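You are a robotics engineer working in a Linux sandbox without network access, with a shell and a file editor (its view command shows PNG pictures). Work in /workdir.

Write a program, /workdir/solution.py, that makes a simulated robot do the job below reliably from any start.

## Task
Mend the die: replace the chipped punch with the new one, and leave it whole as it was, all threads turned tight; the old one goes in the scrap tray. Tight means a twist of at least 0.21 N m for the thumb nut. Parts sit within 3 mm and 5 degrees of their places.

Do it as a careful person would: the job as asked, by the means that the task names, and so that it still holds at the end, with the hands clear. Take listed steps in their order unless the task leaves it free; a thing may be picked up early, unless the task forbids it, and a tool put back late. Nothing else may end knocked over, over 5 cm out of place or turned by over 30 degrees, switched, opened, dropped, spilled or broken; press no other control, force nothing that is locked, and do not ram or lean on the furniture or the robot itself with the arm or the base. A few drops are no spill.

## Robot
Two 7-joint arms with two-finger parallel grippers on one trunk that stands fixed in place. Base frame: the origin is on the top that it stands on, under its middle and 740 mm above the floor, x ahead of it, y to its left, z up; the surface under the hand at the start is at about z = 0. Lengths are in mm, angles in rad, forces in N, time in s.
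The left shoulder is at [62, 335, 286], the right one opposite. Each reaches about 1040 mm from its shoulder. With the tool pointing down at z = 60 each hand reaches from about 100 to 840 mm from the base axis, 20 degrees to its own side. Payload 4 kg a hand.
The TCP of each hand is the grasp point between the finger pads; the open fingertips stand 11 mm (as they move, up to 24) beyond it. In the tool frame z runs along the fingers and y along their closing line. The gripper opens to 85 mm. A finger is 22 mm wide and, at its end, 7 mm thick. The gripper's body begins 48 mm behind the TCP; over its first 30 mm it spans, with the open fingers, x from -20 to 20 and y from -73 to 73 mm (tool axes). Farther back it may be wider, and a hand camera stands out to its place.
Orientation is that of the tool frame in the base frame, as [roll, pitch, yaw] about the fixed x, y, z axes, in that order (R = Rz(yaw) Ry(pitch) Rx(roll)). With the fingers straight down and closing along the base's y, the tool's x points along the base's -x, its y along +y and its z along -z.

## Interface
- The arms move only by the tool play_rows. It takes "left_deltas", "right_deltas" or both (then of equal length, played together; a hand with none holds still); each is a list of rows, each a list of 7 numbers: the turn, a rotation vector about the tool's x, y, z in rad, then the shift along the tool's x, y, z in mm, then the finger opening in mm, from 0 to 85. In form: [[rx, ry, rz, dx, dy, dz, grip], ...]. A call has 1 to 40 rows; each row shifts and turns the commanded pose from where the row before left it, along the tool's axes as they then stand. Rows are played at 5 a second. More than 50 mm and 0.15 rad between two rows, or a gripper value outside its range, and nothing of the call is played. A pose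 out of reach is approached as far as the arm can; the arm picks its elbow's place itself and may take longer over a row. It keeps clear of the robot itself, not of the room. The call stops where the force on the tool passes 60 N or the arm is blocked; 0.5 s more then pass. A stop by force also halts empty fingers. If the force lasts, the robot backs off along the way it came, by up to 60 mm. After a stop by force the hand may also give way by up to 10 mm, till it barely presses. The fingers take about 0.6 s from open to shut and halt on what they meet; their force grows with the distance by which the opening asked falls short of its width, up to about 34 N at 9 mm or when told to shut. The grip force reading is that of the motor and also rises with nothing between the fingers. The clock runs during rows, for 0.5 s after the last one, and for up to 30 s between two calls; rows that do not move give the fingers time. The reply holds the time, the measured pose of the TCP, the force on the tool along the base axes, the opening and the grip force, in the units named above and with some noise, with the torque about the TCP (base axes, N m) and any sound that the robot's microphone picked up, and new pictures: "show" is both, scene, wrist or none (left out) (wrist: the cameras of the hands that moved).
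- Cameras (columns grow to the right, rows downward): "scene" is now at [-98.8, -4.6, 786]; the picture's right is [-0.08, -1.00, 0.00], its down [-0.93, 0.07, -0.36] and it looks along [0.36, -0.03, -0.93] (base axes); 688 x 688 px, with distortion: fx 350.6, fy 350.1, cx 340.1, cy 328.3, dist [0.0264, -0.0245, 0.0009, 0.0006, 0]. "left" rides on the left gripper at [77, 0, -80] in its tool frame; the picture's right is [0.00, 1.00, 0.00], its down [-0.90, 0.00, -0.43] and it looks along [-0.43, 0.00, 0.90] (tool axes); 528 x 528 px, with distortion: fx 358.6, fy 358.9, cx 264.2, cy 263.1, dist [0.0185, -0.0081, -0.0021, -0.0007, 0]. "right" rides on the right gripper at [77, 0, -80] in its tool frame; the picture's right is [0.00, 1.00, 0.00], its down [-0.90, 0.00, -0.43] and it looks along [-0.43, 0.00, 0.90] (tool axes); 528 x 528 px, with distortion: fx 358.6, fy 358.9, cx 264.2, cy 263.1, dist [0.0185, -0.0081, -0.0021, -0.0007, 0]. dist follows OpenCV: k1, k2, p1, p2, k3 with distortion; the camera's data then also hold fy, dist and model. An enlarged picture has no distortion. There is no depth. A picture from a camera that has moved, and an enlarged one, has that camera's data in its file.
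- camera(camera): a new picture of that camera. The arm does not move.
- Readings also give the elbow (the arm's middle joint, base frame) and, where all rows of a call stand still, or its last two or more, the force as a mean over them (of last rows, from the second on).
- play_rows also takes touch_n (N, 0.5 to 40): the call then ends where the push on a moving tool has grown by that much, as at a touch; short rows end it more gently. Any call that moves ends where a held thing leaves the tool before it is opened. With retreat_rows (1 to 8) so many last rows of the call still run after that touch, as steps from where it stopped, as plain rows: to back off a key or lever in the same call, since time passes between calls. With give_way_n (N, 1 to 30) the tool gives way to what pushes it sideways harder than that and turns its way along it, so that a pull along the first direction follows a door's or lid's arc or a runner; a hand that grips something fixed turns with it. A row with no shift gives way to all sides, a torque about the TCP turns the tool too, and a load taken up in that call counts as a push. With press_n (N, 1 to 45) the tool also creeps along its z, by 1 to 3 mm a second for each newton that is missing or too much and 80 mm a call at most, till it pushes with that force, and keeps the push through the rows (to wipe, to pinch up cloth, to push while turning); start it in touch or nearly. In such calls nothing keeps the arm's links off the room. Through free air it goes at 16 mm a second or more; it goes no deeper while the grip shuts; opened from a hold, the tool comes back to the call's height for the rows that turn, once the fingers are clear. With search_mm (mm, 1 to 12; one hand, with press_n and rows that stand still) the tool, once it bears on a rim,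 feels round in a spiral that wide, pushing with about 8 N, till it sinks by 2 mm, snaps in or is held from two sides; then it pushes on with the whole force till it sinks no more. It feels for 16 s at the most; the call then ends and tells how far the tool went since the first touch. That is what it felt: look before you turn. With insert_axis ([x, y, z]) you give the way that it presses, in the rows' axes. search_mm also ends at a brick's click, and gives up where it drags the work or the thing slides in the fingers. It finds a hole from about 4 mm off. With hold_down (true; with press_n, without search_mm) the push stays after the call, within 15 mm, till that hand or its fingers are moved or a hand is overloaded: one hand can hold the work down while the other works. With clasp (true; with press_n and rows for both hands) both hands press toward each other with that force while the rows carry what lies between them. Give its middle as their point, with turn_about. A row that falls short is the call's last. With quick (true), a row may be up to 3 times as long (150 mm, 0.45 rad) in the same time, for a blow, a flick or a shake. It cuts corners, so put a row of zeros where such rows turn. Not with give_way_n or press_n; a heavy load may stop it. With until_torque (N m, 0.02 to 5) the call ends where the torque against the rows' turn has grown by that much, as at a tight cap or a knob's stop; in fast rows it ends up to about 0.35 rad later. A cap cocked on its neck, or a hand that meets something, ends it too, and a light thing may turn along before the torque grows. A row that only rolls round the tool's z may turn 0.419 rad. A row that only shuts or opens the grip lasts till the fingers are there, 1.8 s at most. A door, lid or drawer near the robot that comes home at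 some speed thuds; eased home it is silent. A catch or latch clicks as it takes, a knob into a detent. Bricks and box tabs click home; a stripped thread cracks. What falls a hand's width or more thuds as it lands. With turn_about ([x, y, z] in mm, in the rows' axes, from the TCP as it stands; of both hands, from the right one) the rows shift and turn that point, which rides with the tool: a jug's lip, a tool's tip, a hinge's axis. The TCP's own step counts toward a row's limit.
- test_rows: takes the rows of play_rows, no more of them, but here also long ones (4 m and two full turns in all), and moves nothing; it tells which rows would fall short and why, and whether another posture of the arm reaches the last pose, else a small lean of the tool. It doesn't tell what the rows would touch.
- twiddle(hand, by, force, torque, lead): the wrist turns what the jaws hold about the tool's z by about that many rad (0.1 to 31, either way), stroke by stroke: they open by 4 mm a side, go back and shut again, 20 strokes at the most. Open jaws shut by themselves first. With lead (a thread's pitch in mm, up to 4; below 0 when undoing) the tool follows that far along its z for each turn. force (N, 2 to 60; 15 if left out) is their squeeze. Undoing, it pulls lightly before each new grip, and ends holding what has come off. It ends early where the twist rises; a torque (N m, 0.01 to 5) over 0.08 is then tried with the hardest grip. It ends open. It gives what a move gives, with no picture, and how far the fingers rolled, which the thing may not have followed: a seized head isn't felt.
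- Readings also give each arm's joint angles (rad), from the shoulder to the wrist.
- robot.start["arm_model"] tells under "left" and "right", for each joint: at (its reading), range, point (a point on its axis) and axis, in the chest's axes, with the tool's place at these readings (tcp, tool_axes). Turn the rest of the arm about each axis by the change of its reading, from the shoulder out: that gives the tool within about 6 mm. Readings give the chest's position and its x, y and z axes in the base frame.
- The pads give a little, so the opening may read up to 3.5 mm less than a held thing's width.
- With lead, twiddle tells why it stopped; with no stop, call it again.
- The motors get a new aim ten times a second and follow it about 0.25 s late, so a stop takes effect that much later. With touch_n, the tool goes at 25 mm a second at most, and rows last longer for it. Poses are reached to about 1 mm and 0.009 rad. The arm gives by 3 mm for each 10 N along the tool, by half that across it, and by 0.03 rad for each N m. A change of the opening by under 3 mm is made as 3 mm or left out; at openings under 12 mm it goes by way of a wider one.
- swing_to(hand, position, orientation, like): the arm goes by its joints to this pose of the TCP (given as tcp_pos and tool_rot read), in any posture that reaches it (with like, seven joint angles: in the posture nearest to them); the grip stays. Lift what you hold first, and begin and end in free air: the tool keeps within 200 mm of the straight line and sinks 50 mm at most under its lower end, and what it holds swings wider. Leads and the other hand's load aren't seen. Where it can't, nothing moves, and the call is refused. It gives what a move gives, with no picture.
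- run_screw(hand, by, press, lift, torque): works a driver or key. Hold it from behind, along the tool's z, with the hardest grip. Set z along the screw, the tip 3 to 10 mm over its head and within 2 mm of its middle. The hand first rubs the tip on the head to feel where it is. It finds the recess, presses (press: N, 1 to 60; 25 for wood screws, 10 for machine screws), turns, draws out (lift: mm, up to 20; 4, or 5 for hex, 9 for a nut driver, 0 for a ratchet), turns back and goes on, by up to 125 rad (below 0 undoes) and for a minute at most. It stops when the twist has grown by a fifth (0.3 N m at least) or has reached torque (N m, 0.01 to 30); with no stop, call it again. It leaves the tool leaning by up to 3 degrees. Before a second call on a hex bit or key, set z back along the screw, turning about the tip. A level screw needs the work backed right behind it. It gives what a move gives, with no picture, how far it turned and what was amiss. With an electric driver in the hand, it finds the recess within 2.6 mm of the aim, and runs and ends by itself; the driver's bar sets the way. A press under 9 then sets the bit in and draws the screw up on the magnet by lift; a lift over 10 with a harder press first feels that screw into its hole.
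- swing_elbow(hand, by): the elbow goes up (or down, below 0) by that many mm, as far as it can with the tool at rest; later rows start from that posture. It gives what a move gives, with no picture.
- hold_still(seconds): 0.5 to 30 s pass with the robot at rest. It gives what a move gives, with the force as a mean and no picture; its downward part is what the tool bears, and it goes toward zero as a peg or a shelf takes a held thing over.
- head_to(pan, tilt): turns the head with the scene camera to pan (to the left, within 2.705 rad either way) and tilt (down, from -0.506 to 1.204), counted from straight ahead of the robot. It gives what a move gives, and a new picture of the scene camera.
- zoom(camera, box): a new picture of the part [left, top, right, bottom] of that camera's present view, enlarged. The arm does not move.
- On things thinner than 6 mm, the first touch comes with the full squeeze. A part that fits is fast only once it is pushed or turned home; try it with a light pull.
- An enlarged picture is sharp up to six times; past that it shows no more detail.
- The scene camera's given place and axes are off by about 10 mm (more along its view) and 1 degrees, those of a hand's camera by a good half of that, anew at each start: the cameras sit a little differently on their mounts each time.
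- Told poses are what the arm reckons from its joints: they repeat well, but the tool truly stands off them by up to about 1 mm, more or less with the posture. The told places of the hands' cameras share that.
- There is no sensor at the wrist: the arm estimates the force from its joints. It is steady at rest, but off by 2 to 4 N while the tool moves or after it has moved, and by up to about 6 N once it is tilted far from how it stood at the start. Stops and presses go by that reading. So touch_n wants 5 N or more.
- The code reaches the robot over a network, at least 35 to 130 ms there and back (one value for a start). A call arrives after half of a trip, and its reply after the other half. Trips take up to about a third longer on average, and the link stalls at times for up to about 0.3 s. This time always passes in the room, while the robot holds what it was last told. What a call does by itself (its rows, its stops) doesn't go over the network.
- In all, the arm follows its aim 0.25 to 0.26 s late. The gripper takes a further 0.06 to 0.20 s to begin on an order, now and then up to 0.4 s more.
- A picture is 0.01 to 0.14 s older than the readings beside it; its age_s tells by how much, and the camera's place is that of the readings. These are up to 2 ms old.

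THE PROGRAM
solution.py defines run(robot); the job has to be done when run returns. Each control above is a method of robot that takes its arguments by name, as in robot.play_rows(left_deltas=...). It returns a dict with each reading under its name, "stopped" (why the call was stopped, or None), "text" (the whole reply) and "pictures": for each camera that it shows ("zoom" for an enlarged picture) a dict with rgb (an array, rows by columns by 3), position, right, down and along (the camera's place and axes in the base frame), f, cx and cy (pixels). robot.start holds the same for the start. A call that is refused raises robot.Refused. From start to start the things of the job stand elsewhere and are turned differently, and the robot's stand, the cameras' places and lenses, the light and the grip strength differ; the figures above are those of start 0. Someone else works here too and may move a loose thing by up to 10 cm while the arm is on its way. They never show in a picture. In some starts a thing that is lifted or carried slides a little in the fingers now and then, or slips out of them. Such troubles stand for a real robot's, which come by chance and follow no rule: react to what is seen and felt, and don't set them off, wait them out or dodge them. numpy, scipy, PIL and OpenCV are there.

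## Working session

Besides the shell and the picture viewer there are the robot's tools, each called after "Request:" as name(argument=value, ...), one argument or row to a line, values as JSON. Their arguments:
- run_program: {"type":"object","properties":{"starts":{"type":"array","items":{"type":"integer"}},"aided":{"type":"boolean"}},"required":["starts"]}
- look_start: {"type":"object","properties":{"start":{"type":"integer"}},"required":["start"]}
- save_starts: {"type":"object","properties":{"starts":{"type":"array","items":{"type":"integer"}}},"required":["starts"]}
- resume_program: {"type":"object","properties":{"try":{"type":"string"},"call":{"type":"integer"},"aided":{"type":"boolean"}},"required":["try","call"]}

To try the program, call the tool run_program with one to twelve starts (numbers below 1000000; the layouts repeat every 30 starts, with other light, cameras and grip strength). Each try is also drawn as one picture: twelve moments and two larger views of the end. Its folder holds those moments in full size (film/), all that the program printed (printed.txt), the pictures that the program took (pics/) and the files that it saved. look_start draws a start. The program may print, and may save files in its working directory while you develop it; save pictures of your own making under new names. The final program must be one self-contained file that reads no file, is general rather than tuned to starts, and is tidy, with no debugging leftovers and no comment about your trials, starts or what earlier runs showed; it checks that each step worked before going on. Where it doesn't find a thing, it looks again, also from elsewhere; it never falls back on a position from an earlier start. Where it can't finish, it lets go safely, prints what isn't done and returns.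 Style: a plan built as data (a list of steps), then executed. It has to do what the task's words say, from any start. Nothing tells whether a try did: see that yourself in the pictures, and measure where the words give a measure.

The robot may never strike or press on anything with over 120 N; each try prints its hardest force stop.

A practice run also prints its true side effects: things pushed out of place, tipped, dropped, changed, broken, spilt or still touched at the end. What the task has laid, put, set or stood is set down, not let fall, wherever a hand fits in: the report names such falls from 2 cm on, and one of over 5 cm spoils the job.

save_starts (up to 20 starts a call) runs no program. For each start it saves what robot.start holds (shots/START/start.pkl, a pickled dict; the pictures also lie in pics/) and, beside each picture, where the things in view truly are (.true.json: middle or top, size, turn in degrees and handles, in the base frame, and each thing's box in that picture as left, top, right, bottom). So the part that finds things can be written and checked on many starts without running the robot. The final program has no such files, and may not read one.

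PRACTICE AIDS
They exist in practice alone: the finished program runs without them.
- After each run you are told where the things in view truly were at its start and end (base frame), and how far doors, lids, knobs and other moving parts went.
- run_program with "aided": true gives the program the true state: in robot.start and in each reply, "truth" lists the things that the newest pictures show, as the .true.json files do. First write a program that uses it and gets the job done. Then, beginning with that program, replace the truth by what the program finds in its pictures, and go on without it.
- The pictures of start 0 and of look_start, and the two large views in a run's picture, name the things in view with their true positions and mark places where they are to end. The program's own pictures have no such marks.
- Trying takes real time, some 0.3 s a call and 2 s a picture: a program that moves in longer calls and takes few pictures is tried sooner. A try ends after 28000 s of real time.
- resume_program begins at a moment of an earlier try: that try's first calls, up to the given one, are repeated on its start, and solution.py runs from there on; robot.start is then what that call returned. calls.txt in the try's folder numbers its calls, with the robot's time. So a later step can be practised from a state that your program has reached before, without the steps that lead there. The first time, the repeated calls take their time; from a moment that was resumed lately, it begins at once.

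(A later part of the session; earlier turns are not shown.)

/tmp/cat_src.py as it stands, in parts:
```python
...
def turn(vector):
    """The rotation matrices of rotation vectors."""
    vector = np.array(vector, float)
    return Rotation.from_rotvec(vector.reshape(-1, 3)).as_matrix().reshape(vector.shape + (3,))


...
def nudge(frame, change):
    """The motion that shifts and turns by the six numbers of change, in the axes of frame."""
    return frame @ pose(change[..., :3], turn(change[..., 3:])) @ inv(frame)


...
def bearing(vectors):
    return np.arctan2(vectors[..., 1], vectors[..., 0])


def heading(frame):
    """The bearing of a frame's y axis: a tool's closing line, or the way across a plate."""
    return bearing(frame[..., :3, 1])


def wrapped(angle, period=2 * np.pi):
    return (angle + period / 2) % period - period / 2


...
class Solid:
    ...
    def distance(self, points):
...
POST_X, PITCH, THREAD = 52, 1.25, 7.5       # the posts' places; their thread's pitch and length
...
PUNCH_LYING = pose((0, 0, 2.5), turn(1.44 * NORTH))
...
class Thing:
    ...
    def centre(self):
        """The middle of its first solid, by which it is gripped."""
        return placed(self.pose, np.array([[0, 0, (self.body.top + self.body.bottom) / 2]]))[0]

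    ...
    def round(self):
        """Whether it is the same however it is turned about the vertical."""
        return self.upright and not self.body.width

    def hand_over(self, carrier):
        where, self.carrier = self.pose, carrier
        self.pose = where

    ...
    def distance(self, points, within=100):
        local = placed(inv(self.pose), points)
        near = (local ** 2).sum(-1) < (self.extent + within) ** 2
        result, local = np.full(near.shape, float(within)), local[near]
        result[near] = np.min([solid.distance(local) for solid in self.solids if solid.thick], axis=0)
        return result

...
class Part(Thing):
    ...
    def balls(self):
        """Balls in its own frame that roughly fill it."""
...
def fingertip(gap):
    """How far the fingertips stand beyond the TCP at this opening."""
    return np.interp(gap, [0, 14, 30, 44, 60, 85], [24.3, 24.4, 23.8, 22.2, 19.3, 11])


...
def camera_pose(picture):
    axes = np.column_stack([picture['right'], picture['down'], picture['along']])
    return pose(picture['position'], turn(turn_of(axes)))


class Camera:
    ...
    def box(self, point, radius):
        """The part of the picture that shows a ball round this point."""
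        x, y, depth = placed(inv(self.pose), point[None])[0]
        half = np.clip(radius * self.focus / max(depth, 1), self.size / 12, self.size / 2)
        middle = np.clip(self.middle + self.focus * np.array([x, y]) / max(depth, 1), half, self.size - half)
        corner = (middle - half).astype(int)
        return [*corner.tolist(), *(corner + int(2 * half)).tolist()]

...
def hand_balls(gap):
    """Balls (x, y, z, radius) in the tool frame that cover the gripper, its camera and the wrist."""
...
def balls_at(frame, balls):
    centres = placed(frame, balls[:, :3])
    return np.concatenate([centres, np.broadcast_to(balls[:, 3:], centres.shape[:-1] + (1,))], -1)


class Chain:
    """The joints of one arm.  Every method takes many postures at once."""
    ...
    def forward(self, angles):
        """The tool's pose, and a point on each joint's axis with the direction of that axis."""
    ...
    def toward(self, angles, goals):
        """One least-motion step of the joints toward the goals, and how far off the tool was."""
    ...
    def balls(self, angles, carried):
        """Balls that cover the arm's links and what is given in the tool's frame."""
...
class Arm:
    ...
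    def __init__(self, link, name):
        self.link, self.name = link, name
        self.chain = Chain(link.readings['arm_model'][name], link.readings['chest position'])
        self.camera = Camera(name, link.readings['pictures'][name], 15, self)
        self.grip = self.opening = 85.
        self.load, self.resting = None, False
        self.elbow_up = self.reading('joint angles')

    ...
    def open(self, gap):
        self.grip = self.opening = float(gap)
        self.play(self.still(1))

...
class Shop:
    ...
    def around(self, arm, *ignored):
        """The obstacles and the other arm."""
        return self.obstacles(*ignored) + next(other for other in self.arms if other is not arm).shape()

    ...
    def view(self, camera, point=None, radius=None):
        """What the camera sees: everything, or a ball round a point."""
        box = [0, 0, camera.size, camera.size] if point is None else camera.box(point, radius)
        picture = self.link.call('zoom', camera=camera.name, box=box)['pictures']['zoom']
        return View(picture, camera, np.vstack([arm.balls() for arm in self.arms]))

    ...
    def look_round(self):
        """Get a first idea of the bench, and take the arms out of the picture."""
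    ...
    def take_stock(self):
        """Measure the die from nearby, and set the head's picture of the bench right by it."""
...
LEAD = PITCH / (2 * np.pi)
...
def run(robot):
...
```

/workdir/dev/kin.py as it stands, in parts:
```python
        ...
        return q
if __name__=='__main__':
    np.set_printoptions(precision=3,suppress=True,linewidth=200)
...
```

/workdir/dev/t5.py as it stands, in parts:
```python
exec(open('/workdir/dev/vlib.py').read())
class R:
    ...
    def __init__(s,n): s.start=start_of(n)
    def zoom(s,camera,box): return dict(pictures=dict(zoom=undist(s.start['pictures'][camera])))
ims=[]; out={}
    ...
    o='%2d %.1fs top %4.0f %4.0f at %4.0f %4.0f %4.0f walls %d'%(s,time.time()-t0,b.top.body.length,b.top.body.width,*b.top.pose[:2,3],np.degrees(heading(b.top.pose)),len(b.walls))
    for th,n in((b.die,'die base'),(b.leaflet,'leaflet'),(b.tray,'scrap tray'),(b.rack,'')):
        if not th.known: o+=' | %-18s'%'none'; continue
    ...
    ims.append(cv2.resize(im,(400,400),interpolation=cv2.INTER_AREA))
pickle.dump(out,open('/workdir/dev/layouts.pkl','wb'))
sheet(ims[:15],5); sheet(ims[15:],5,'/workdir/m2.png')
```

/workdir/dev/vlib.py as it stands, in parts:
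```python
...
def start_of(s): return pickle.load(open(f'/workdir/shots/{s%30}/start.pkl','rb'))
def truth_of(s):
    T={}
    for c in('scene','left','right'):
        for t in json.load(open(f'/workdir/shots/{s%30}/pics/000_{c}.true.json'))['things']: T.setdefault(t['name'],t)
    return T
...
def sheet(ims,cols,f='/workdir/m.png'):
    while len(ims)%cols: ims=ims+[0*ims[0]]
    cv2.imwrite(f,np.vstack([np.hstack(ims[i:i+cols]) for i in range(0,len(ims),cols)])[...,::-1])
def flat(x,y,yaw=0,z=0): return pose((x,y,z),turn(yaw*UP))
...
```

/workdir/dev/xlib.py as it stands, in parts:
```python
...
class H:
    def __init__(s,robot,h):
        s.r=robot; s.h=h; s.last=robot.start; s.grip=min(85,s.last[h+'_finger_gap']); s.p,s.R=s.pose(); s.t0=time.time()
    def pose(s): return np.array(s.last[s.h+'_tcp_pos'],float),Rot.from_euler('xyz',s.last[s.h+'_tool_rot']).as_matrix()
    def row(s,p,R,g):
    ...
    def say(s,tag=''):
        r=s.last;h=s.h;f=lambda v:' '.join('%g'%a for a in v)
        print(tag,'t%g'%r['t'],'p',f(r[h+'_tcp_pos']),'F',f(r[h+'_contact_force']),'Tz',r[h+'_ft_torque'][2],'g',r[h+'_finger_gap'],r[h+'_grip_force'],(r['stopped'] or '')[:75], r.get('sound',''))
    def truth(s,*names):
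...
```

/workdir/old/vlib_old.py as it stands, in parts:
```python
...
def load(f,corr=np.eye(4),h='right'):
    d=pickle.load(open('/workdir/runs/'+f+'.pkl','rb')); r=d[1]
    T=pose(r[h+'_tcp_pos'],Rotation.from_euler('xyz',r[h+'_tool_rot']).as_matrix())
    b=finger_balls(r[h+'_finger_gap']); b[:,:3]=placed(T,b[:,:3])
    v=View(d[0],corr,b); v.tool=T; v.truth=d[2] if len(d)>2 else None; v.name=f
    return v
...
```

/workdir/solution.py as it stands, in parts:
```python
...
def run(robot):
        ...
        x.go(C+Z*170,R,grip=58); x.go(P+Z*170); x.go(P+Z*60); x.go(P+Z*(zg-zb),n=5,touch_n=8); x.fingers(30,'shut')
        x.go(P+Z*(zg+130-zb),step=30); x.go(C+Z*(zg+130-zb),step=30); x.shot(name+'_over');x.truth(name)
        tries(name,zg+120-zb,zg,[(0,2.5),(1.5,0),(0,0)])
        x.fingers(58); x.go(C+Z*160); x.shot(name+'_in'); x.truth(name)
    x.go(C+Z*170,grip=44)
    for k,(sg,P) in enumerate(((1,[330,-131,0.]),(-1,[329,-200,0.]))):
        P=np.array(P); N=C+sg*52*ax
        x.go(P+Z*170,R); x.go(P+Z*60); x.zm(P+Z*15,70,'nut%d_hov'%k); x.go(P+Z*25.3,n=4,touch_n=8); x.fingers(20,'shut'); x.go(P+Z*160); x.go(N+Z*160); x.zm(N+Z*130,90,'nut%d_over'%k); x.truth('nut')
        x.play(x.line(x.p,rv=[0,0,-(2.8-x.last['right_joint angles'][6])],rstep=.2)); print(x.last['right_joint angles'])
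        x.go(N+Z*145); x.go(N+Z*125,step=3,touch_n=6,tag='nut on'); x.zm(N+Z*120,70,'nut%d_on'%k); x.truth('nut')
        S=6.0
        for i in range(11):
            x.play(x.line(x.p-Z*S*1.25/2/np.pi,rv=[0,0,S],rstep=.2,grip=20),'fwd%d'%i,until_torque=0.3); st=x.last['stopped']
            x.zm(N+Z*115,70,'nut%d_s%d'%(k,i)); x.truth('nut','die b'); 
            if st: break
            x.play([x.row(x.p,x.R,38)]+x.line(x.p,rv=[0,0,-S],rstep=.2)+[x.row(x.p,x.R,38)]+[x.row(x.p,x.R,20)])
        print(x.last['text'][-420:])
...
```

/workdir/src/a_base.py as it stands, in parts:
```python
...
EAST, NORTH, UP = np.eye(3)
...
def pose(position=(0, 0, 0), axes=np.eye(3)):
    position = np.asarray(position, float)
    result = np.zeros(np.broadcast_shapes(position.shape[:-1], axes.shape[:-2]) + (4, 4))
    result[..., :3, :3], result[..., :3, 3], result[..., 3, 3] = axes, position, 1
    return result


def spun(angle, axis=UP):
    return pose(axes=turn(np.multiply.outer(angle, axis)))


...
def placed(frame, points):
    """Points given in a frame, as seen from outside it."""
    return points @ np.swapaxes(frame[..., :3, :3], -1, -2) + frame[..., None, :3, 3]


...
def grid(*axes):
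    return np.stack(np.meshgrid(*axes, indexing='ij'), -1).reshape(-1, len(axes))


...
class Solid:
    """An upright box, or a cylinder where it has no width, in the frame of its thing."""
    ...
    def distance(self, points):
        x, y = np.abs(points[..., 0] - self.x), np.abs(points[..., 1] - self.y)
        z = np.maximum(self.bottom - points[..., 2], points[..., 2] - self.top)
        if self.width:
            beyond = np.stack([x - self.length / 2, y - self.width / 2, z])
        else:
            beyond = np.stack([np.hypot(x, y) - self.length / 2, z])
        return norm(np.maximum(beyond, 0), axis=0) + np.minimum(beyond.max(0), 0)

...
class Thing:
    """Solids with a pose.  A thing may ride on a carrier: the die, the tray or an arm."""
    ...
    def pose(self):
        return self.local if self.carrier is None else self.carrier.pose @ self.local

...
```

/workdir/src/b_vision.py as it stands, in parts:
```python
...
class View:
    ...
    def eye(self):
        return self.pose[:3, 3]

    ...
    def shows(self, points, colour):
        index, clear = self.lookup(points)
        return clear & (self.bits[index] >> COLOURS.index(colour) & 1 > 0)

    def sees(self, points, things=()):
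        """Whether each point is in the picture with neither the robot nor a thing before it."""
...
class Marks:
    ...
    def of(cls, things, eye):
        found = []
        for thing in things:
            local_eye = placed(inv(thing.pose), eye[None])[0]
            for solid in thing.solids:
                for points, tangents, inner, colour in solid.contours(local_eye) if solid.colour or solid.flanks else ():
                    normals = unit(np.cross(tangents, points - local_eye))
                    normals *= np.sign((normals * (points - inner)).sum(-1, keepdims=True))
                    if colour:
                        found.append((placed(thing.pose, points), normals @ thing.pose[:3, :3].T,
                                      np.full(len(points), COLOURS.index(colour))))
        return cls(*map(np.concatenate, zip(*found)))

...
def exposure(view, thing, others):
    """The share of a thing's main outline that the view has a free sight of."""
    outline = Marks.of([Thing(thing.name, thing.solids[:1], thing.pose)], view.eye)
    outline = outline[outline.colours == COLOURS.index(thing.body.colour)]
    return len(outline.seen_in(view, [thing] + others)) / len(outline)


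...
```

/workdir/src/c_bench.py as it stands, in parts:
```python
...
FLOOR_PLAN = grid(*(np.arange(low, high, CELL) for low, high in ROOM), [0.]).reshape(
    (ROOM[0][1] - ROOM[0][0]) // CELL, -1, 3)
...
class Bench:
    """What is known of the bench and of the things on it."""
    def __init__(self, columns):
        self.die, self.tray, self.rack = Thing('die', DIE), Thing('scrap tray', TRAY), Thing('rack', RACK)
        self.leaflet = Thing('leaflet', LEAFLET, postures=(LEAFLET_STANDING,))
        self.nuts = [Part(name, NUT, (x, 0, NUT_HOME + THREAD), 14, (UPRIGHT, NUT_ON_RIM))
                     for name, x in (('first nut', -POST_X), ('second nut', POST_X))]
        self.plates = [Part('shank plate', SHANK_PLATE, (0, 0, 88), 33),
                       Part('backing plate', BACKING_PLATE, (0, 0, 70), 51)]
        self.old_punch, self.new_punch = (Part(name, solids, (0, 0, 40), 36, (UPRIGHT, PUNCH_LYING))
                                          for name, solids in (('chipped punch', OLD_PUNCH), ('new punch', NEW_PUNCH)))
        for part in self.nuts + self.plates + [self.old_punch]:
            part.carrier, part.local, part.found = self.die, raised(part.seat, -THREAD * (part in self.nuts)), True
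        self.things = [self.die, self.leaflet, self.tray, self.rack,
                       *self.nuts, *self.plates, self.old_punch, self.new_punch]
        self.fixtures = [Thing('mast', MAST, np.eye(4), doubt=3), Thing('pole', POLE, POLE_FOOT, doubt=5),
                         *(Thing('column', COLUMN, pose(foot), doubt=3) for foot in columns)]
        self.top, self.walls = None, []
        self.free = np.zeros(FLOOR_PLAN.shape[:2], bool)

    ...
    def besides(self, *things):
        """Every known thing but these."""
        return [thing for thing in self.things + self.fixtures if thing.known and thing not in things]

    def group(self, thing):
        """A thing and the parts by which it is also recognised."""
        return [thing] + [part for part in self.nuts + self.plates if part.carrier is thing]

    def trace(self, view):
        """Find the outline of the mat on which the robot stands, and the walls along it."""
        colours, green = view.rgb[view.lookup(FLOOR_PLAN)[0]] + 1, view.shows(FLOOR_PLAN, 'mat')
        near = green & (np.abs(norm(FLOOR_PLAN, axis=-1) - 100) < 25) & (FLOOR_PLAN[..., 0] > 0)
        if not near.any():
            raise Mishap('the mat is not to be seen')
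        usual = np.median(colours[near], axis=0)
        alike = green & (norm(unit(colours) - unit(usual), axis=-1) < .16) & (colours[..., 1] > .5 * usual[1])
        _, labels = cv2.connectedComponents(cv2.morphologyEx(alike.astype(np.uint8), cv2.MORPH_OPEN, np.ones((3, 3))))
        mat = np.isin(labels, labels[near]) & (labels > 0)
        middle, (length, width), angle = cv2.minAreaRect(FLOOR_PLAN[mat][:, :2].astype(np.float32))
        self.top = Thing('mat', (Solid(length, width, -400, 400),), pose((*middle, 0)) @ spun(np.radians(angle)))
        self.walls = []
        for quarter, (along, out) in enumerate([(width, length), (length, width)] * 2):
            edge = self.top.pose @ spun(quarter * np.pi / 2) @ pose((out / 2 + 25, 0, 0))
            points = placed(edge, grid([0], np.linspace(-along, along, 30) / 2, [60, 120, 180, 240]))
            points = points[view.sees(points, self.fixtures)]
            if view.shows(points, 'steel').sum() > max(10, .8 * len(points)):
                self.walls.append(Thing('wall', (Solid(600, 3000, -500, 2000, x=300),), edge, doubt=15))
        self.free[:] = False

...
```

View /workdir/m.png

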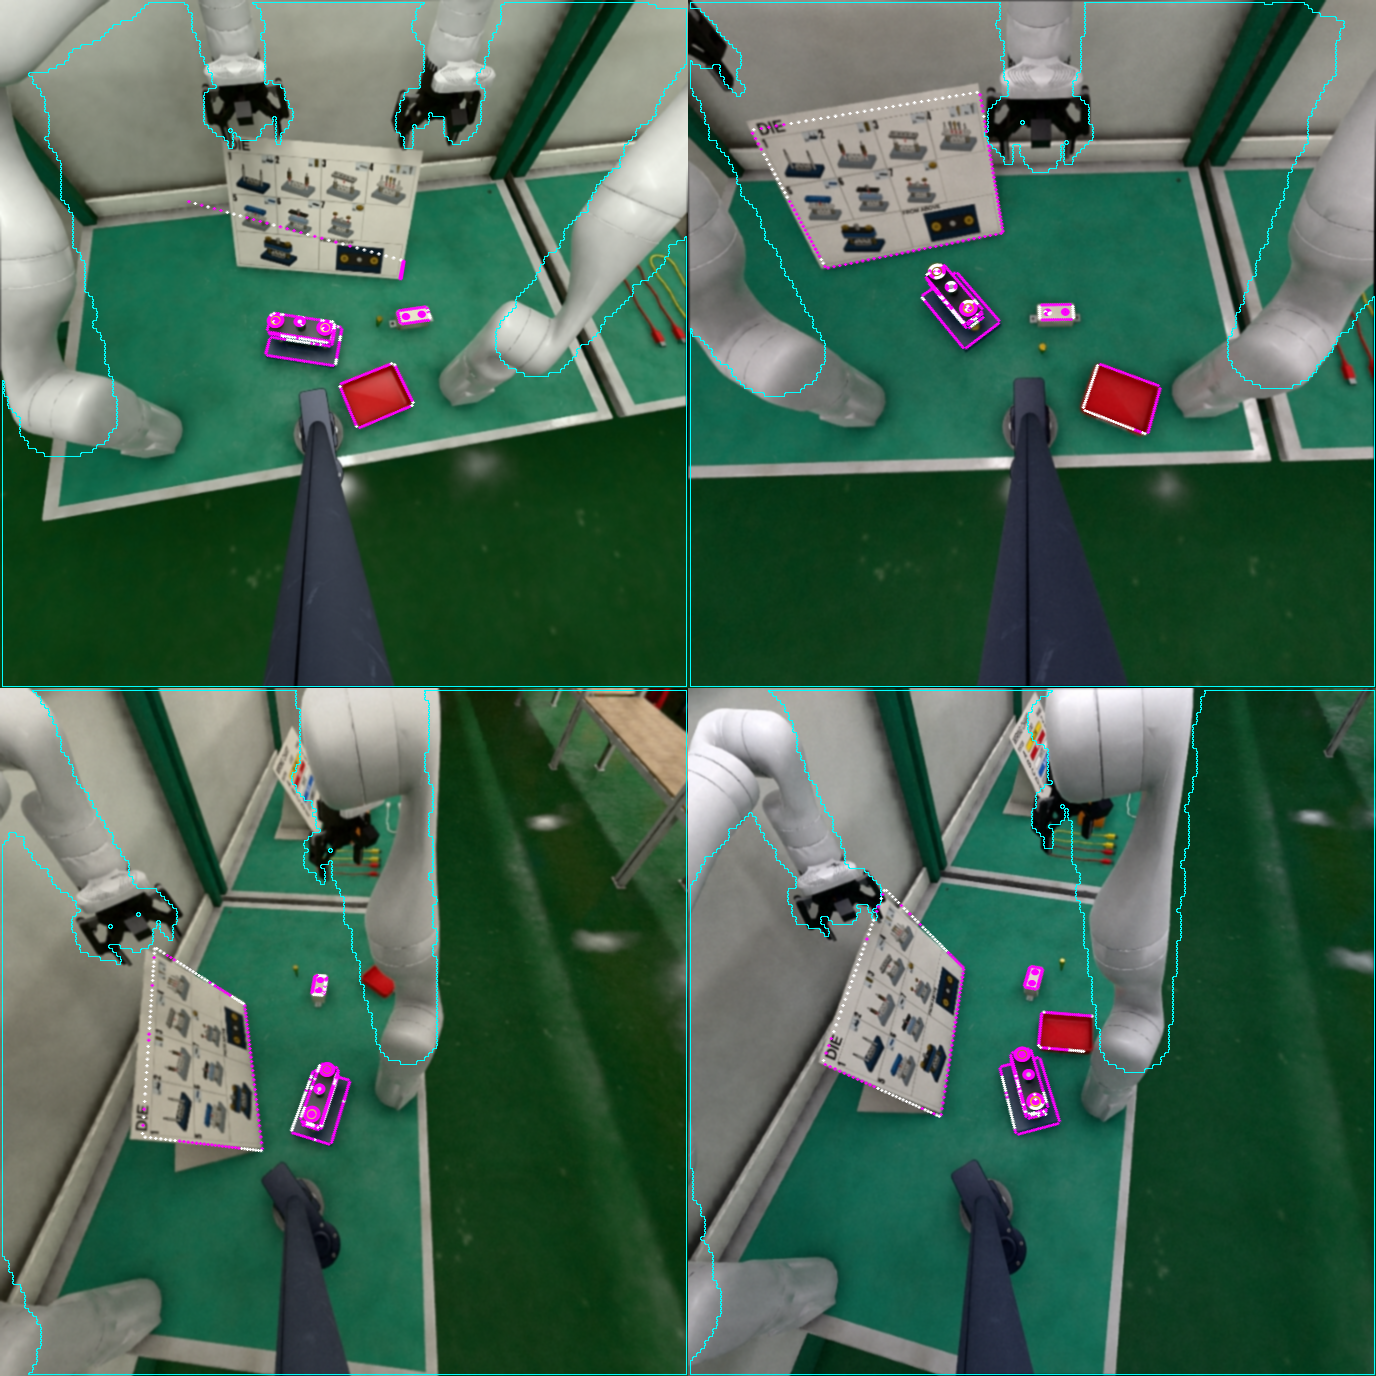

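```bash
cd /workdir; python3 - <<'E'
p='src/a_base.py'; s=open(p).read()
s=s.replace('''        if self.width:
            for along, across, reach, offset in ((EAST, NORTH, a, b), (NORTH, EAST, b, a)):
''','''        if self.width:
            for along, across, reach, offset in ((EAST, NORTH, a, b), (NORTH, EAST, b, a)) if eye[2] > self.top else ():
''')
open(p,'w').write(s)
p='src/b_vision.py'; s=open(p).read()
s=s.replace('''        found = []
        for thing in things:
            local_eye''','''        found = [(np.zeros((0, 3)), np.zeros((0, 3)), np.zeros(0, int))]
        for thing in things:
            local_eye''')
s=s.replace("[thing] + others)) / len(outline)","[thing] + others)) / max(len(outline), 1)")
open(p,'w').write(s)
p='src/c_bench.py'; s=open(p).read()
a=s.index("        middle, (length, width), angle"); b=s.index("        self.free[:] = False")
s=s[:a]+'''        middle, sides, angle = cv2.minAreaRect(FLOOR_PLAN[mat][:, :2].astype(np.float32))
        frame = pose((*middle, 0)) @ spun(np.radians(angle + 90 * (sides[0] < sides[1])))
        self.top, self.walls = Thing('mat', (Solid(max(sides), min(sides), -400, 400),), frame), []
        for angle in (-np.pi / 2, np.pi / 2):
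            edge = frame @ spun(angle) @ pose((min(sides) / 2 + 25, 0, 0))
            points = placed(edge, grid([0], np.linspace(-.5, .5, 30) * max(sides), [20, 60, 120, 180, 240]))
            points = points[view.sees(points, self.fixtures)]
            if view.shows(points, 'steel').sum() > max(10, .8 * len(points)):
                self.walls.append(Thing('wall', (Solid(600, 3000, -500, 2000, x=300),), edge, doubt=15))
'''+s[b:]
s=s.replace('''and the walls along it."""''','''and any wall along its long sides."""''')
open(p,'w').write(s)
E
python3 dev/t5.py | cut -c1-100
```

```text
 0 3.9s top 1105  666 at  287  -39  179 walls 1 |   -3    1 ag 0.63   |  -33   11 ag 0.81   |   -7  
 1 3.5s top 1146  675 at  325 -195 -134 walls 1 |   10   -6 ag 0.63   |  -15  -17 ag 0.62   |   17  
 2 3.3s top 1118  671 at  -28 -111 -180 walls 1 |   10   -4 ag 0.67   | -168  -82 ag 0.72 ? |    2  
 3 4.2s top 1131  672 at  245 -110 -135 walls 1 |    3    5 ag 0.55   |  -17  -13 ag 0.70   |    2  
 4 3.8s top 1152  687 at  285  146 -179 walls 2 |   -3    2 ag 0.68   |  -28   -2 ag 0.62   |   -2  
 5 3.6s top 1111  670 at  281  133 -180 walls 2 |  -13  -11 ag 0.65   |  -39  -20 ag 0.81   |   -6  
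 6 4.2s top 1145  685 at  298 -142  180 walls 1 |    7    5 ag 0.68   |  -16    4 ag 0.66   |    9  
 7 3.0s top 1149  669 at  317 -207 -135 walls 1 |    2  -16 ag 0.66   |  -24  -25 ag 0.65   | none  
 8 3.6s top 1095  683 at  306  -44  179 walls 1 |   14   10 ag 0.69   |  -13   16 ag 0.67   |   12  
 9 3.5s top 1117  672 at  320 -200 -135 walls 1 |   -1   -5 ag 0.72   |  -19  -27 ag 0.67   |   -0  
10 2.8s top 1071  675 at  330 -203 -135 walls 1 |   -0    2 ag 0.65   |  -22  -14 ag 0.75   | none  
11 3.8s top 1163  689 at  -15   -7 -179 walls 1 |   24   -0 ag 0.66   | -150  -70 ag 0.76 ? |   27  
12 3.2s top 1140  680 at  291 -186 -135 walls 1 |  -15   -1 ag 0.64   |  -39  -19 ag 0.73   |  -10  
13 3.5s top 1135  680 at  -20 -118  180 walls 1 |   14   -8 ag 0.61   | -182 -140 ag 0.63 ? |   10  
14 3.7s top 1155  690 at  -55  -88  180 walls 1 |  -12    2 ag 0.79   | -193  -12 ag 0.84 ? |  -12  
15 3.4s top 1103  665 at  293 -183 -135 walls 1 |  -17   -3 ag 0.48   |  -34  -21 ag 0.78   |  -18  
16 3.4s top 1142  675 at  320 -193 -135 walls 1 |    8   -5 ag 0.72   |  -13  -25 ag 0.69   |   11  
17 3.2s top 1141  671 at  307 -206 -135 walls 1 |   -4  -18 ag 0.68   |  -21  -43 ag 0.59   | none  
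18 3.7s top 1145  683 at  -56 -108  180 walls 1 |  -13   -8 ag 0.66   | -196  -86 ag 0.79 ? |  -14  
19 4.2s top 1137  672 at  304 -193 -134 walls 1 |   -8   -8 ag 0.77   |  -29  -30 ag 0.63   |   -8  
20 3.4s top 1097  682 at  272 -129 -134 walls 1 |   11    2 ag 0.72   |  -11  -13 ag 0.71   |   14  
21 3.6s top 1125  670 at  -25  -98  180 walls 1 |   13    2 ag 0.66   | -205  -55 ag 0.65 ? |   10  
22 4.1s top 1151  681 at  255 -198 -136 walls 1 |   11  -10 ag 0.67   |   -8  -32 ag 0.62   |    6  
23 3.2s top 1159  680 at  -45 -123  179 walls 0 |  -11  -19 ag 0.65   | -216 -189 ag 0.63 ? |   -9  
24 2.3s top 1103  682 at  311 -184 -135 walls 1 |   -7    3 ag 0.64   |  -30  -11 ag 0.78   | none  
25 3.3s top 1115  665 at  -42  -88  180 walls 1 |   -2   13 ag 0.61   | -175 -144 ag 0.69 ? |   -5  
26 4.5s top 1117  665 at  288 -183 -135 walls 1 |  -21    2 ag 0.71   |  -39  -14 ag 0.80   |  -26  
27 2.9s top 1122  670 at  305 -187 -136 walls 1 |   -4   -2 ag 0.65   |  -19  -29 ag 0.64   | none  
28 3.0s top 1160  684 at  257 -185 -134 walls 1 |   12    1 ag 0.66   |  -14   -6 ag 0.66   |    5  
29 3.0s top 1107  656 at  311 -192 -135 walls 1 |    0   -4 ag 0.66   |  -21  -30 ag 0.52   |   -1  
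```

```bash
cd /workdir; python3 - <<'E'
p='src/c_bench.py'; s=open(p).read()
s=s.replace('''            if view.shows(points, 'steel').sum() > max(10, .8 * len(points)):
''','''            faced = (edge[:3, 3] - view.eye) @ edge[:3, 0] > 60
            if faced and view.shows(points, 'steel').sum() > max(10, .8 * len(points)):
''')
open(p,'w').write(s)
E
python3 dev/t5.py | awk '{printf "%s:%s ",$1,$11}'
cat > dev/mock.py <<'E'
exec(open('/workdir/dev/vlib.py').read())
import copy
LAY=pickle.load(open('/workdir/dev/layouts.pkl','rb'))
PAINT={'die':[((60,70,105),(35,45,80)),((40,50,60),(30,40,50)),((150,150,150),(70,90,80))]+[((110,110,110),(60,65,60))]*2+[((120,120,120),(90,100,90))]*2+[((175,175,175),(90,95,90))]*2,
 'backing plate':[((15,90,170),(10,60,110))],'shank plate':[((25,25,35),(15,45,40)),((150,150,150),(70,80,70))],
 'first nut':[((170,130,10),(70,80,10))],'second nut':[((170,130,10),(70,80,10))],
 'new punch':[((190,140,10),(70,80,10))]*3,'chipped punch':[((190,15,15),(130,8,8))]+[((30,30,30),(25,25,25))]*2,
 'scrap tray':[None,((160,8,18),(120,8,14))]+[((190,12,22),(130,8,14))]*4,'rack':[((230,225,210),(140,140,130)),((170,170,170),(100,100,100))],
 'leaflet':[((190,185,175),(120,120,110)),None]}
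class Refused(Exception): pass
class Mock:
    Refused=Refused
    def __init__(s,seed,trouble=0,verbose=False):
        s.rng=r=np.random.default_rng(seed); st=start_of(seed); T=truth_of(seed); L=LAY[seed%30]; s.t=0; s.log=[]; s.calls=Counter(); s.trouble=trouble; s.verbose=verbose
        s.chain={h:Chain(st['arm_model'][h],st['chest position']) for h in('left','right')}
        s.q={h:np.array(st[h+'_joint angles']) for h in s.chain}; s.cmd={h:s.chain[h].forward(s.q[h])[0] for h in s.chain}; s.told=dict(s.cmd)
        s.gap={h:85. for h in s.chain}; s.held={h:None for h in s.chain}; s.tq={h:0 for h in s.chain}; s.terr={h:r.normal(0,.4,3) for h in s.chain}
        s.pic={c:{k:v for k,v in p.items() if k not in('dist','fy')} for c,p in st['pictures'].items()}
        s.mount={h:inv(pose(st[h+'_tcp_pos'],Rotation.from_euler('xyz',st[h+'_tool_rot']).as_matrix()))@camera_pose(s.pic[h]) for h in s.chain}
        s.cerr={c:pose(r.normal(0,1,3)*np.array([5,5,9])*k,turn(r.normal(0,.01,3)*k)) for c,k in(('scene',1),('left',.55),('right',.55))}
        a=1.2; s.scene=pose((-98,0,786),np.column_stack([[0,-1,0],[-np.sin(a),0,-np.cos(a)],[np.cos(a),0,-np.sin(a)]]))
        s.b=b=Bench([c.points[0]*(1,1,0) for c in s.chain.values()])
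        def at(n): t=T[n]; return flat(*t.get('centre',t.get('top'))[:2],np.radians(t['yaw']))
        b.die.pose=at('die base'); b.tray.pose=at('scrap tray'); off=pose((b.die.pose-L['die'])[:3,3])
        b.new_punch.pose=at('punch') if 'punch' in T else flat(200,-400)
        if T.get('punch',{}).get('tilt',0)>10: b.new_punch.pose=flat(-14,156,np.radians(160))@pose((-22,0,0))@PUNCH_LYING
        b.rack.pose=off@L['rack']; b.leaflet.pose=off@L['leaflet']; b.top=Thing('mat',(Solid(*L['top'][:2],-400,400),),off@L['top'][2])
        b.walls=[Thing('wall',(Solid(600,3000,-500,2000,x=310),),off@w) for w in L['walls']]
        for t in b.things: t.found=True
        for t in b.fixtures: t.doubt=0
        s.h={n:0. for n in b.nuts}; s.wound={n:.3 for n in b.nuts}; s.moved=False; s.slipat=r.integers(150,900) if trouble&2 else -1; s.carry=0
        s.start=dict(st); s.start.update(s.reply())
    def note(s,m):
        if not s.log or s.log[-1][1][:30]!=m[:30]:
            s.log.append((round(s.t),m))
            if s.verbose: print('   MOCK %.0f %s'%(s.t,m))
    def true(s,h,T=None): return pose(s.terr[h])@(s.told[h] if T is None else T)
    def reply(s,stopped=None,text=''):
        r=dict(t=s.t,stopped=stopped,text=text,pictures={})
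        for h in s.chain:
            T=s.told[h]; r[h+'_tcp_pos']=T[:3,3].round(1); r[h+'_tool_rot']=Rotation.from_matrix(T[:3,:3]).as_euler('xyz').round(3)
            r[h+'_finger_gap']=s.gap[h]; r[h+'_joint angles']=s.q[h].round(3); r[h+'_ft_torque']=[0,0,s.tq[h]+s.rng.normal(0,.01)]; r[h+'_contact_force']=[0,0,0]; r[h+'_grip_force']=0
        if 'pictures' in getattr(s,'_keep',{}): pass
        return r if s.t else {k:v for k,v in r.items() if k!='pictures'}
    def ik(s,h,q,T,n=3):
        c=s.chain[h]
        for _ in range(n): q=np.clip(c.toward(q,T)[0],*c.limits.T)
        return q,c.toward(q,T)[1]
    def hits(s,h,q,T):
        b=s.b; hand=hand_balls(s.gap[h]); p=s.held[h]
        links=s.chain[h].balls(q,np.zeros((0,4)))[3:]; B=np.vstack([links,balls_at(s.true(h,T),hand)])
        out=[('bench',(B[:,2]-B[:,3]).min())]+[(t.name,(t.distance(B[:,:3])-B[:,3]).min()) for t in b.things+b.fixtures+b.walls if t is not p]
        o='left' if h=='right' else 'right'; O=s.chain[o].balls(s.q[o],hand_balls(s.gap[o]))
        out.append(('other arm',(norm(B[:,None,:3]-O[:,:3],axis=-1)-B[:,3:]-O[:,3]).min()))
        return min(out,key=lambda e:e[1])
    def floor(s,p,P):
        b=s.b; D=inv(b.die.pose)@P
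        if abs(D[0,3])<80 and abs(D[1,3])<48 and P[2,2]>.9:
            pts=np.array([[-52,0,0],[52,0,0.]]) if p.body.width else np.zeros((1,3))
            e=min(norm((placed(D,pts)-placed(p.seat@spun(k),pts))[:,:2],axis=-1).max() for k in(0,np.pi))
            if p.body.width: return p.seat[2,3] if e<1 or(e<3 and D[2,3]<92) else 93 if e<3 else 115
            if p in b.nuts: return p.seat[2,3] if e<.9 or(e<3 and D[2,3]<114) else 115
            return 40 if e<2.5 or(e<4 and D[2,3]<68) else 70
        Y=inv(b.tray.pose)@P
        low=0 if P[2,2]>.9 else 2.5 if p.body.flanks else 14.7
        return low+(4 if abs(Y[0,3])<60 and abs(Y[1,3])<45 else 0)
    def threaded(s,p): return p in s.h and p.carrier is s.b.die
    def test_rows(s,**k):
        s.calls['test']+=1; s.t+=.1; (key,rows),=k.items(); h=key[:-7]; T=s.cmd[h]; q=s.q[h]; assert 0<len(rows)<=40
        for i,r in enumerate(rows):
            n=int(max(norm(r[:3])/.2,norm(r[3:6])/50))+1
            for j in range(1,n+1):
                q,e=s.ik(h,q,T@pose(np.array(r[3:6])*j/n,turn(np.array(r[:3])*j/n)),2)
                if e>.005: return s.reply(text='would fall short: row %d'%i)
            T=T@pose(r[3:6],turn(r[:3]))
        return s.reply(text='every row is in reach')
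    def release(s,h,slip=False):
        p=s.held[h]; s.held[h]=None; s.tq[h]=0; b=s.b
        if s.threaded(p): return
        P=p.pose.copy(); z=s.floor(p,P); fall=P[2,3]-z
        if fall>12 and not slip: s.note('FALL %s %.0f'%(p.name,fall))
        yaw=heading(P)-np.pi/2
        if P[2,2]>.997 and not(slip and p.body.flanks) or not p.body.flanks or z>20: P=flat(*P[:2,3],yaw,z)
        else:
            s.note('lies %s'%p.name); P=flat(*P[:2,3],bearing(P[:3,2]) if not slip else s.rng.uniform(0,6),4*(z>3))@PUNCH_LYING
        p.carrier=None; p.local=P
        if z>20:
            p.hand_over(b.die)
            if abs(z-p.seat[2,3])<.1: p.local=pose(p.seat[:3,3]+np.r_[s.rng.normal(0,.3,2),0]*(p not in s.h),spun(np.pi*(abs(wrapped(heading(p.local)-np.pi/2))>1.5 and p.body.width>0))[:3,:3])
            else: s.note('MISPLACED %s'%p.name)
            if p in s.h: s.h[p]=THREAD; s.wound[p]=0
        elif z>3 and z<7: p.hand_over(b.tray)
    def fingers(s,h,g):
        p=s.held[h]
        if p and g>p.breadth: s.release(h)
        elif p: return
        if g<s.gap[h]:
            for p in s.b.things[4:]:
                c=placed(inv(s.true(h)),p.centre[None])[0]
                if abs(c[0])<14 and abs(c[1])<(s.gap[h]-p.breadth)/2+.5 and 2<c[2]<fingertip(p.breadth)+2 and g<p.breadth:
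                    s.held[h]=p; s.gap[h]=p.breadth
                    if abs(c[1])>1.5 or abs(c[0])>2 and p.carrier is s.b.die and s.told[h][2,2]<-.99: s.note('OFFGRIP %s %s'%(p.name,c))
                    if not s.threaded(p):
                        me=s; 
                        class C: known=True; pose=property(lambda _:me.true(h))
                        p.hand_over(C()); p.local=pose((0,-c[1],0))@p.local
                    return
        s.gap[h]=g
    def play_rows(s,touch_n=None,until_torque=None,**k):
        s.calls['play']+=1; (key,rows),=k.items(); h=key[:-7]; b=s.b; stopped=None; s.t+=.6
        if not 0<len(rows)<=40: raise Refused('rows')
        for r in rows:
            if norm(r[3:6])>50 or norm(r[:3])>(.419 if norm(r[:2])==0 and norm(r[3:6])==0 else .15 if norm(r[:2])>0 else .21): raise AssertionError('long row %s'%r)
        for r in rows:
            r=np.array(r,float); s.t+=max(.2,norm(r[3:6])/25*bool(touch_n))
            if abs(r[6]-s.gap[h])>1 and not(s.held[h] and r[6]<s.gap[h]): s.t+=.6; s.fingers(h,r[6])
            if not r[:6].any(): continue
            n=int(norm(r[3:6])/.7)+1 if touch_n else 1; T0=s.cmd[h]
            for j in range(1,n+1):
                T=T0@pose(r[3:6]*j/n,turn(r[:3]*j/n)); p=s.held[h]
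                q,e=s.ik(h,s.q[h],T,2 if n>1 else 3)
                if e>.005: s.note('SHORT %s %.3f'%(h,e)); stopped='blocked'; break
                if p and s.threaded(p):
                    if s.h[p]>=THREAD-1e-6 and abs(r[2])<1e-2 and T[2,3]>s.told[h][2,3]+.2:
                        me=s
                        class C: known=True; pose=property(lambda _:me.true(h))
                        p.hand_over(C())
                    elif touch_n and T[2,3]>s.told[h][2,3]: stopped='touch'; break
                    else:
                        a=r[2]/n
                        if s.h[p]<=0 and(a>0 or s.wound[p]>0): s.wound[p]=np.clip(s.wound[p]+1.6*a,0,.3+.1*(s.b.die.pose[0,3]%2)); s.tq[h]=s.wound[p]*(a>0)
                        else: s.h[p]=np.clip(s.h[p]-a*LEAD,0,THREAD)
                        p.local=pose((*p.seat[:2,3],98+s.h[p]))
                        if until_torque and s.tq[h]>.1: stopped='torque'
                elif p:
                    P=s.true(h,T)@p.local; z=s.floor(p,P)
                    if P[2,3]<z-.3 and P[2,3]<p.pose[2,3]-1e-3:
                        if not touch_n: s.note('RAM %s %.0f %.0f'%(p.name,P[2,3],z))
                        elif z>p.seat[2,3]+1 and z>20: s.note('blocked %s'%p.name)
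                        stopped='touch'; break
                    if z<20:
                        B=balls_at(P,p.balls())
                        for t in b.things+b.fixtures+b.walls:
                            if t is not p and (t.distance(B[:,:3])-B[:,3]).min()<-3: s.note('LOADHIT %s %s'%(p.name,t.name))
                    if p.pose[2,3]>125 and not touch_n:
                        s.carry+=1
                        if s.carry*8==s.slipat//8*8 and z<20: s.note('slip out %s'%p.name); s.release(h,True); s.gap[h]=0; stopped='the held thing left'
                        elif s.trouble&2 and s.rng.random()<.03: s.note('slide %s'%p.name); c=pose(placed(inv(s.true(h)),p.centre[None])[0]); p.local=nudge(c,np.array([s.rng.normal(0,1.5),0,abs(s.rng.normal(0,1.5)),0,s.rng.normal(0,.04),0]))@p.local
                if j==n or touch_n:
                    name,d=s.hits(h,q,T)
                    if d<-.3 and touch_n and d<s.hits(h,s.q[h],s.told[h])[1]: s.note('touch %s'%name); stopped='touch'; break
                    if d<-1: s.note('HIT %s %s %.0f'%(h,name,d))
                s.q[h],s.told[h],s.cmd[h]=q,T,T
                if stopped: break
            if stopped: s.cmd[h]=s.told[h]; break
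            if s.trouble&1 and not s.moved:
                t=[b.new_punch,b.tray,b.die][int(s.b.top.pose[0,3])%3]
                if norm((s.told[h][:3,3]-t.centre)[:2])<150 and 180<s.told[h][2,3]<300:
                    s.moved=True; P=t.pose
                    for _ in range(200):
                        t.pose=flat(*s.rng.uniform(-70,70,2))@P@spun(s.rng.normal(0,.2))
                        pts=placed(t.pose,grid(*(np.linspace(-.5,.5,5)*k for k in(t.body.length,t.breadth)),[10]))
                        if b.top.distance(pts).max()<-5 and min(o.distance(pts).min() for o in b.besides(*b.group(t),b.old_punch))>25: break
                    else: t.pose=P
                    s.note('moved %s %s'%(t.name,(t.pose-P)[:2,3]))
        return s.reply(stopped)
    def swing_elbow(s,hand,by):
        s.calls['elbow']+=1; s.t+=3; q=s.q[hand]
        for _ in range(60):
            q=q.copy(); q[2]-=np.clip(q[2],-.08,.08); q,e=s.ik(hand,q,s.cmd[hand],2)
            if e>.003: break
            s.q[hand]=q
            name,d=s.hits(hand,q,s.told[hand])
            if d<-1: s.note('HIT elbow %s %s %.0f'%(hand,name,d))
        return s.reply()
    def head_to(s,pan,tilt):
        s.t+=2; r=s.reply(); r['pictures']={'scene':s.picture('scene',None)}; return r
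    def zoom(s,camera,box):
        s.calls['zoom']+=1; s.t+=.15; r=s.reply(); r['pictures']={'zoom':s.picture(camera,box)}; return r
    def picture(s,c,box):
        p=s.pic[c]; N=len(p['rgb']); told=s.scene if c=='scene' else s.told[c]@s.mount[c]
        C=(told if c=='scene' else s.true(c)@s.mount[c])@s.cerr[c]
        out=dict(position=told[:3,3],right=told[:3,0],down=told[:3,1],along=told[:3,2],f=p['f'],cx=p['cx'],cy=p['cy'],rgb=p['rgb'])
        if box is None: return out
        assert 0<=box[0]<box[2]<=N and 0<=box[1]<box[3]<=N,box
        k=N/(box[2]-box[0]); f=p['f']*k; cx=(p['cx']+.5-box[0])*k-.5; cy=(p['cy']+.5-box[1])*k-.5
        u,v=np.meshgrid((np.arange(N,dtype=np.float32)-cx)/f,(np.arange(N,dtype=np.float32)-cy)/f)
        D=(np.dstack([u,v,np.ones_like(u)])@C[:3,:3].T).astype(np.float32); E=C[:3,3]; b=s.b
        Z=np.where(D[...,2]<-1e-3,-E[2]/np.minimum(D[...,2],-1e-3),1e5).astype(np.float32)
        F=inv(b.top.pose); d=D@F[:2,:3].T.astype(np.float32); e=placed(F,E[None])[0]
        d=np.maximum(np.abs(e[0]+Z*d[...,0])-b.top.body.length/2,np.abs(e[1]+Z*d[...,1])-b.top.body.width/2)
        im=np.array([(25,130,95),(200,200,195),(10,50,12)],np.uint8)[(d>0)*1+(d>20)]
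        for w in b.walls:
            n=w.pose[:3,0]; t=((w.pose[:3,3]-E)@n+10)/np.maximum(D@n.astype(np.float32),1e-6); m=t<Z; Z[m]=t[m]; im[m]=(170,168,160)
        Ci=inv(C)
        def window(P):
            L=placed(Ci,P)
            if L[:,2].max()<5: return None
            if L[:,2].min()<5: return slice(0,N),slice(0,N)
            px=L[:,:2]/L[:,2:]*f+[cx,cy]; lo=np.clip(px.min(0)-1,0,N).astype(int); hi=np.clip(px.max(0)+2,0,N).astype(int)
            return None if (hi<=lo).any() else(slice(lo[1],hi[1]),slice(lo[0],hi[0]))
        for t in b.things+b.fixtures:
            P=t.pose; Pi=inv(P)
            for i,so in enumerate(t.solids):
                col=PAINT[t.name][i] if t.name in PAINT else((60,60,75),(50,50,65)) if t.name!='column' else((170,170,170),(150,150,150))
                if col is None: continue
                half=np.array([so.length,so.width or so.length,so.top-so.bottom])/2; mid=np.array([so.x,so.y,(so.top+so.bottom)/2])
                W=window(placed(P,mid+grid(*[[-1,1]]*3)*half))
                if W is None: continue
                o=(placed(Pi,E[None])[0]-mid).astype(np.float32); dd=D[W]@Pi[:3,:3].T.astype(np.float32)+1e-9; dx,dy,dz=dd[...,0],dd[...,1],dd[...,2]
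                za,zb=(-half[2]-o[2])/dz,(half[2]-o[2])/dz; z0,z1=np.minimum(za,zb),np.maximum(za,zb)
                if so.width:
                    xa,xb,ya,yb=(-half[0]-o[0])/dx,(half[0]-o[0])/dx,(-half[1]-o[1])/dy,(half[1]-o[1])/dy
                    t0=np.maximum(np.minimum(xa,xb),np.minimum(ya,yb)); t1=np.minimum(np.maximum(xa,xb),np.maximum(ya,yb))
                else:
                    A=dx*dx+dy*dy; B=(o[0]*dx+o[1]*dy)/A; Q=B*B-(o[0]**2+o[1]**2-half[0]**2)/A; R=np.sqrt(np.maximum(Q,0)); t0,t1=-B-R,np.where(Q>0,-B+R,-1e9)
                tt=np.maximum(t0,z0); m=(tt<np.minimum(t1,z1))&(tt>1)&(tt<Z[W]); x,y=o[0]+tt*dx,o[1]+tt*dy
                top=m&(z0>=t0)&(dz<0)&((np.abs(x)<half[0]-so.bevel)&(np.abs(y)<half[1]-so.bevel) if so.width else np.hypot(x,y)<half[0]-so.bevel)
                Z[W][m]=tt[m]; im[W][m]=col[1]; im[W][top]=col[0]
                for hx,hd in so.holes: im[W][top&(np.hypot(x-hx,y)<hd/2)]=(60,60,55) if t.name=='shank plate' else(25,25,20)
        for h in s.chain:
            for x in np.vstack([s.chain[h].balls(s.q[h],np.zeros((0,4)))*[1,1,1,.85],balls_at(s.true(h),hand_balls(s.gap[h]))*[1,1,1,.95]]):
                L=placed(Ci,x[None,:3])[0]
                if L[2]>x[3]+5:
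                    W=window(x[:3]+grid(*[[-1,1]]*3)*x[3]*.8) if L[2]>1.5*x[3]+6 else None
                    if W is None: continue
                    dd=D[W]; A=(dd*dd).sum(-1); B=dd@(x[:3]-E).astype(np.float32)/A; Q=B*B-(L@L-x[3]**2)/A; tt=B-np.sqrt(np.maximum(Q,0)); m=(Q>0)&(tt<Z[W]); Z[W][m]=tt[m]; im[W][m]=(12,12,12) if x[3]<35 else(180,180,180)
        out.update(f=f,cx=cx,cy=cy,rgb=im); s.last=im; return out
    def verdict(s):
        b=s.b; bad=[p.name for p in b.plates+[b.new_punch] if p.carrier is not b.die or norm((p.local-p.seat)[:3,3])>2 or(p.body.width and p.local[0,0]<0)]
        bad+=[n.name for n in b.nuts if n.carrier is not b.die or s.h[n]>0 or s.wound[n]<.21]+['old']*(b.old_punch.carrier is not b.tray)
        return bad
if __name__=='__main__':
    import io,contextlib,traceback
    verbose='-v' in sys.argv; tr=int(next((a[2:] for a in sys.argv if a.startswith('-t')),0))
    for seed in [int(a) for a in sys.argv[1:] if a[0]!='-']:
        m=Mock(seed,tr,verbose); t0=time.time(); buf=io.StringIO()
        try:
            with contextlib.redirect_stdout(sys.stdout if verbose else buf): run(m)
        except Exception: print(traceback.format_exc()[-1500:])
        mis=[l.strip() for l in buf.getvalue().splitlines() if l.startswith('  ')]
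        print(seed,'BAD' if m.verdict() else 'ok',m.verdict()[:2],'t %.0f real %.0f'%(m.t,time.time()-t0),dict(m.calls),m.log[:8],mis[:5],flush=True)
        if verbose: sheet([m.last],1)
E
timeout 550 python3 dev/mock.py 0 -v 2>&1 | tail -50
```

```text
0:1 1:1 2:1 3:1 4:1 5:1 6:1 7:1 8:1 9:1 10:1 11:1 12:1 13:1 14:1 15:1 16:1 17:1 18:1 19:1 20:1 21:1 22:1 23:0 24:1 25:1 26:1 27:1 28:1 29:1 look round
take stock of the bench
   MOCK 35 HIT elbow right pole -2
   MOCK 35 HIT elbow right pole -7
   MOCK 35 HIT elbow right pole -11
   MOCK 35 HIT elbow right pole -16
   MOCK 35 HIT elbow right pole -19
   MOCK 35 HIT elbow right pole -23
   MOCK 35 HIT elbow right pole -26
   MOCK 35 HIT elbow right pole -28
   MOCK 35 HIT elbow right pole -29
   MOCK 35 HIT elbow right pole -30
   MOCK 35 HIT elbow right pole -29
   MOCK 35 HIT elbow right pole -27
   MOCK 35 HIT elbow right pole -25
   MOCK 35 HIT elbow right pole -23
   MOCK 35 HIT elbow right pole -24
   MOCK 35 HIT elbow right pole -23
   MOCK 35 HIT elbow right pole -22
   MOCK 35 HIT elbow right pole -21
  the right arm finds no way there
  the right arm finds no way there
  the right arm finds no way there
  the right arm finds no way there
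  the right arm finds no way there
  the right arm finds no way there
  the right arm finds no way there
  the right arm finds no way there
  the right arm finds no way there
  the right arm finds no way there
  the right arm finds no way there
  the right arm finds no way there
  the right arm finds no way there
Not done: take stock of the bench; find the scrap tray; find the new punch; unscrew the first nut; unscrew the second nut; lift off the shank plate; lift off the backing plate; put the chipped punch in the scrap tray; put in the new punch; put back the backing plate; put back the shank plate; screw the first nut on tight; screw the second nut on tight; take the hands away.
0 BAD ['new punch', 'old'] t 78 real 19 {'zoom': 3, 'elbow': 14, 'test': 3, 'play': 13} [(35, 'HIT elbow right pole -2'), (35, 'HIT elbow right pole -7'), (35, 'HIT elbow right pole -11'), (35, 'HIT elbow right pole -16'), (35, 'HIT elbow right pole -19'), (35, 'HIT elbow right pole -23'), (35, 'HIT elbow right pole -26'), (35, 'HIT elbow right pole -28')] []
```

```bash
cd /workdir; cat > /tmp/d1.py <<'E'
exec(open('/workdir/dev/mock.py').read().split("if __name__")[0])
m=Mock(0,0,True)
for n in('play_rows','swing_elbow'):
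    def w(n=n,f=getattr(m,n)):
        def g(**k):
            r=f(**k); print(n,[len(v) if isinstance(v,list) else v for v in k.values()],list(k)[0],m.told['left'][:3,3],m.q['left'],m.told['right'][:3,3],m.q['right']); return r
        return g
    setattr(m,n,w())
j=Job(m); j.look_round()
try: j.take_stock()
except Mishap as e: print(e)
E
python3 /tmp/d1.py | grep -v MOCK
```

```text
swing_elbow ['right', 300] hand [452.44  80.88 297.11] [ 0.33  0.41 -0.36  1.4   0.14  1.36  2.45] [ 472.23 -269.15  316.18] [ 0.14  0.26 -0.    1.52 -0.    1.36  3.  ]
play_rows [40] right_deltas [452.44  80.88 297.11] [ 0.33  0.41 -0.36  1.4   0.14  1.36  2.45] [  56.91 -664.45  375.81] [-0.82  0.04  0.82  1.61 -0.03  1.51  0.06]
play_rows [40] left_deltas [ 61.42 664.92 375.97] [-0.85  0.04  0.77  1.61 -0.03  1.51  0.04] [  56.91 -664.45  375.81] [-0.82  0.04  0.82  1.61 -0.03  1.51  0.06]
play_rows [1] right_deltas [ 61.42 664.92 375.97] [-0.85  0.04  0.77  1.61 -0.03  1.51  0.04] [  56.91 -664.45  375.81] [-0.82  0.04  0.82  1.61 -0.03  1.51  0.06]
play_rows [36] right_deltas [ 61.42 664.92 375.97] [-0.85  0.04  0.77  1.61 -0.03  1.51  0.04] [252.35  38.03 259.8 ] [-1.24 -0.78 -1.54  1.63 -0.78  1.55 -1.05]
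swing_elbow ['right', 300] hand [ 61.42 664.92 375.97] [-0.85  0.04  0.77  1.61 -0.03  1.51  0.04] [252.35  38.03 259.8 ] [-1.36 -1.19 -1.05  1.63 -1.11  2.03 -0.72]
the right arm finds no way there
```

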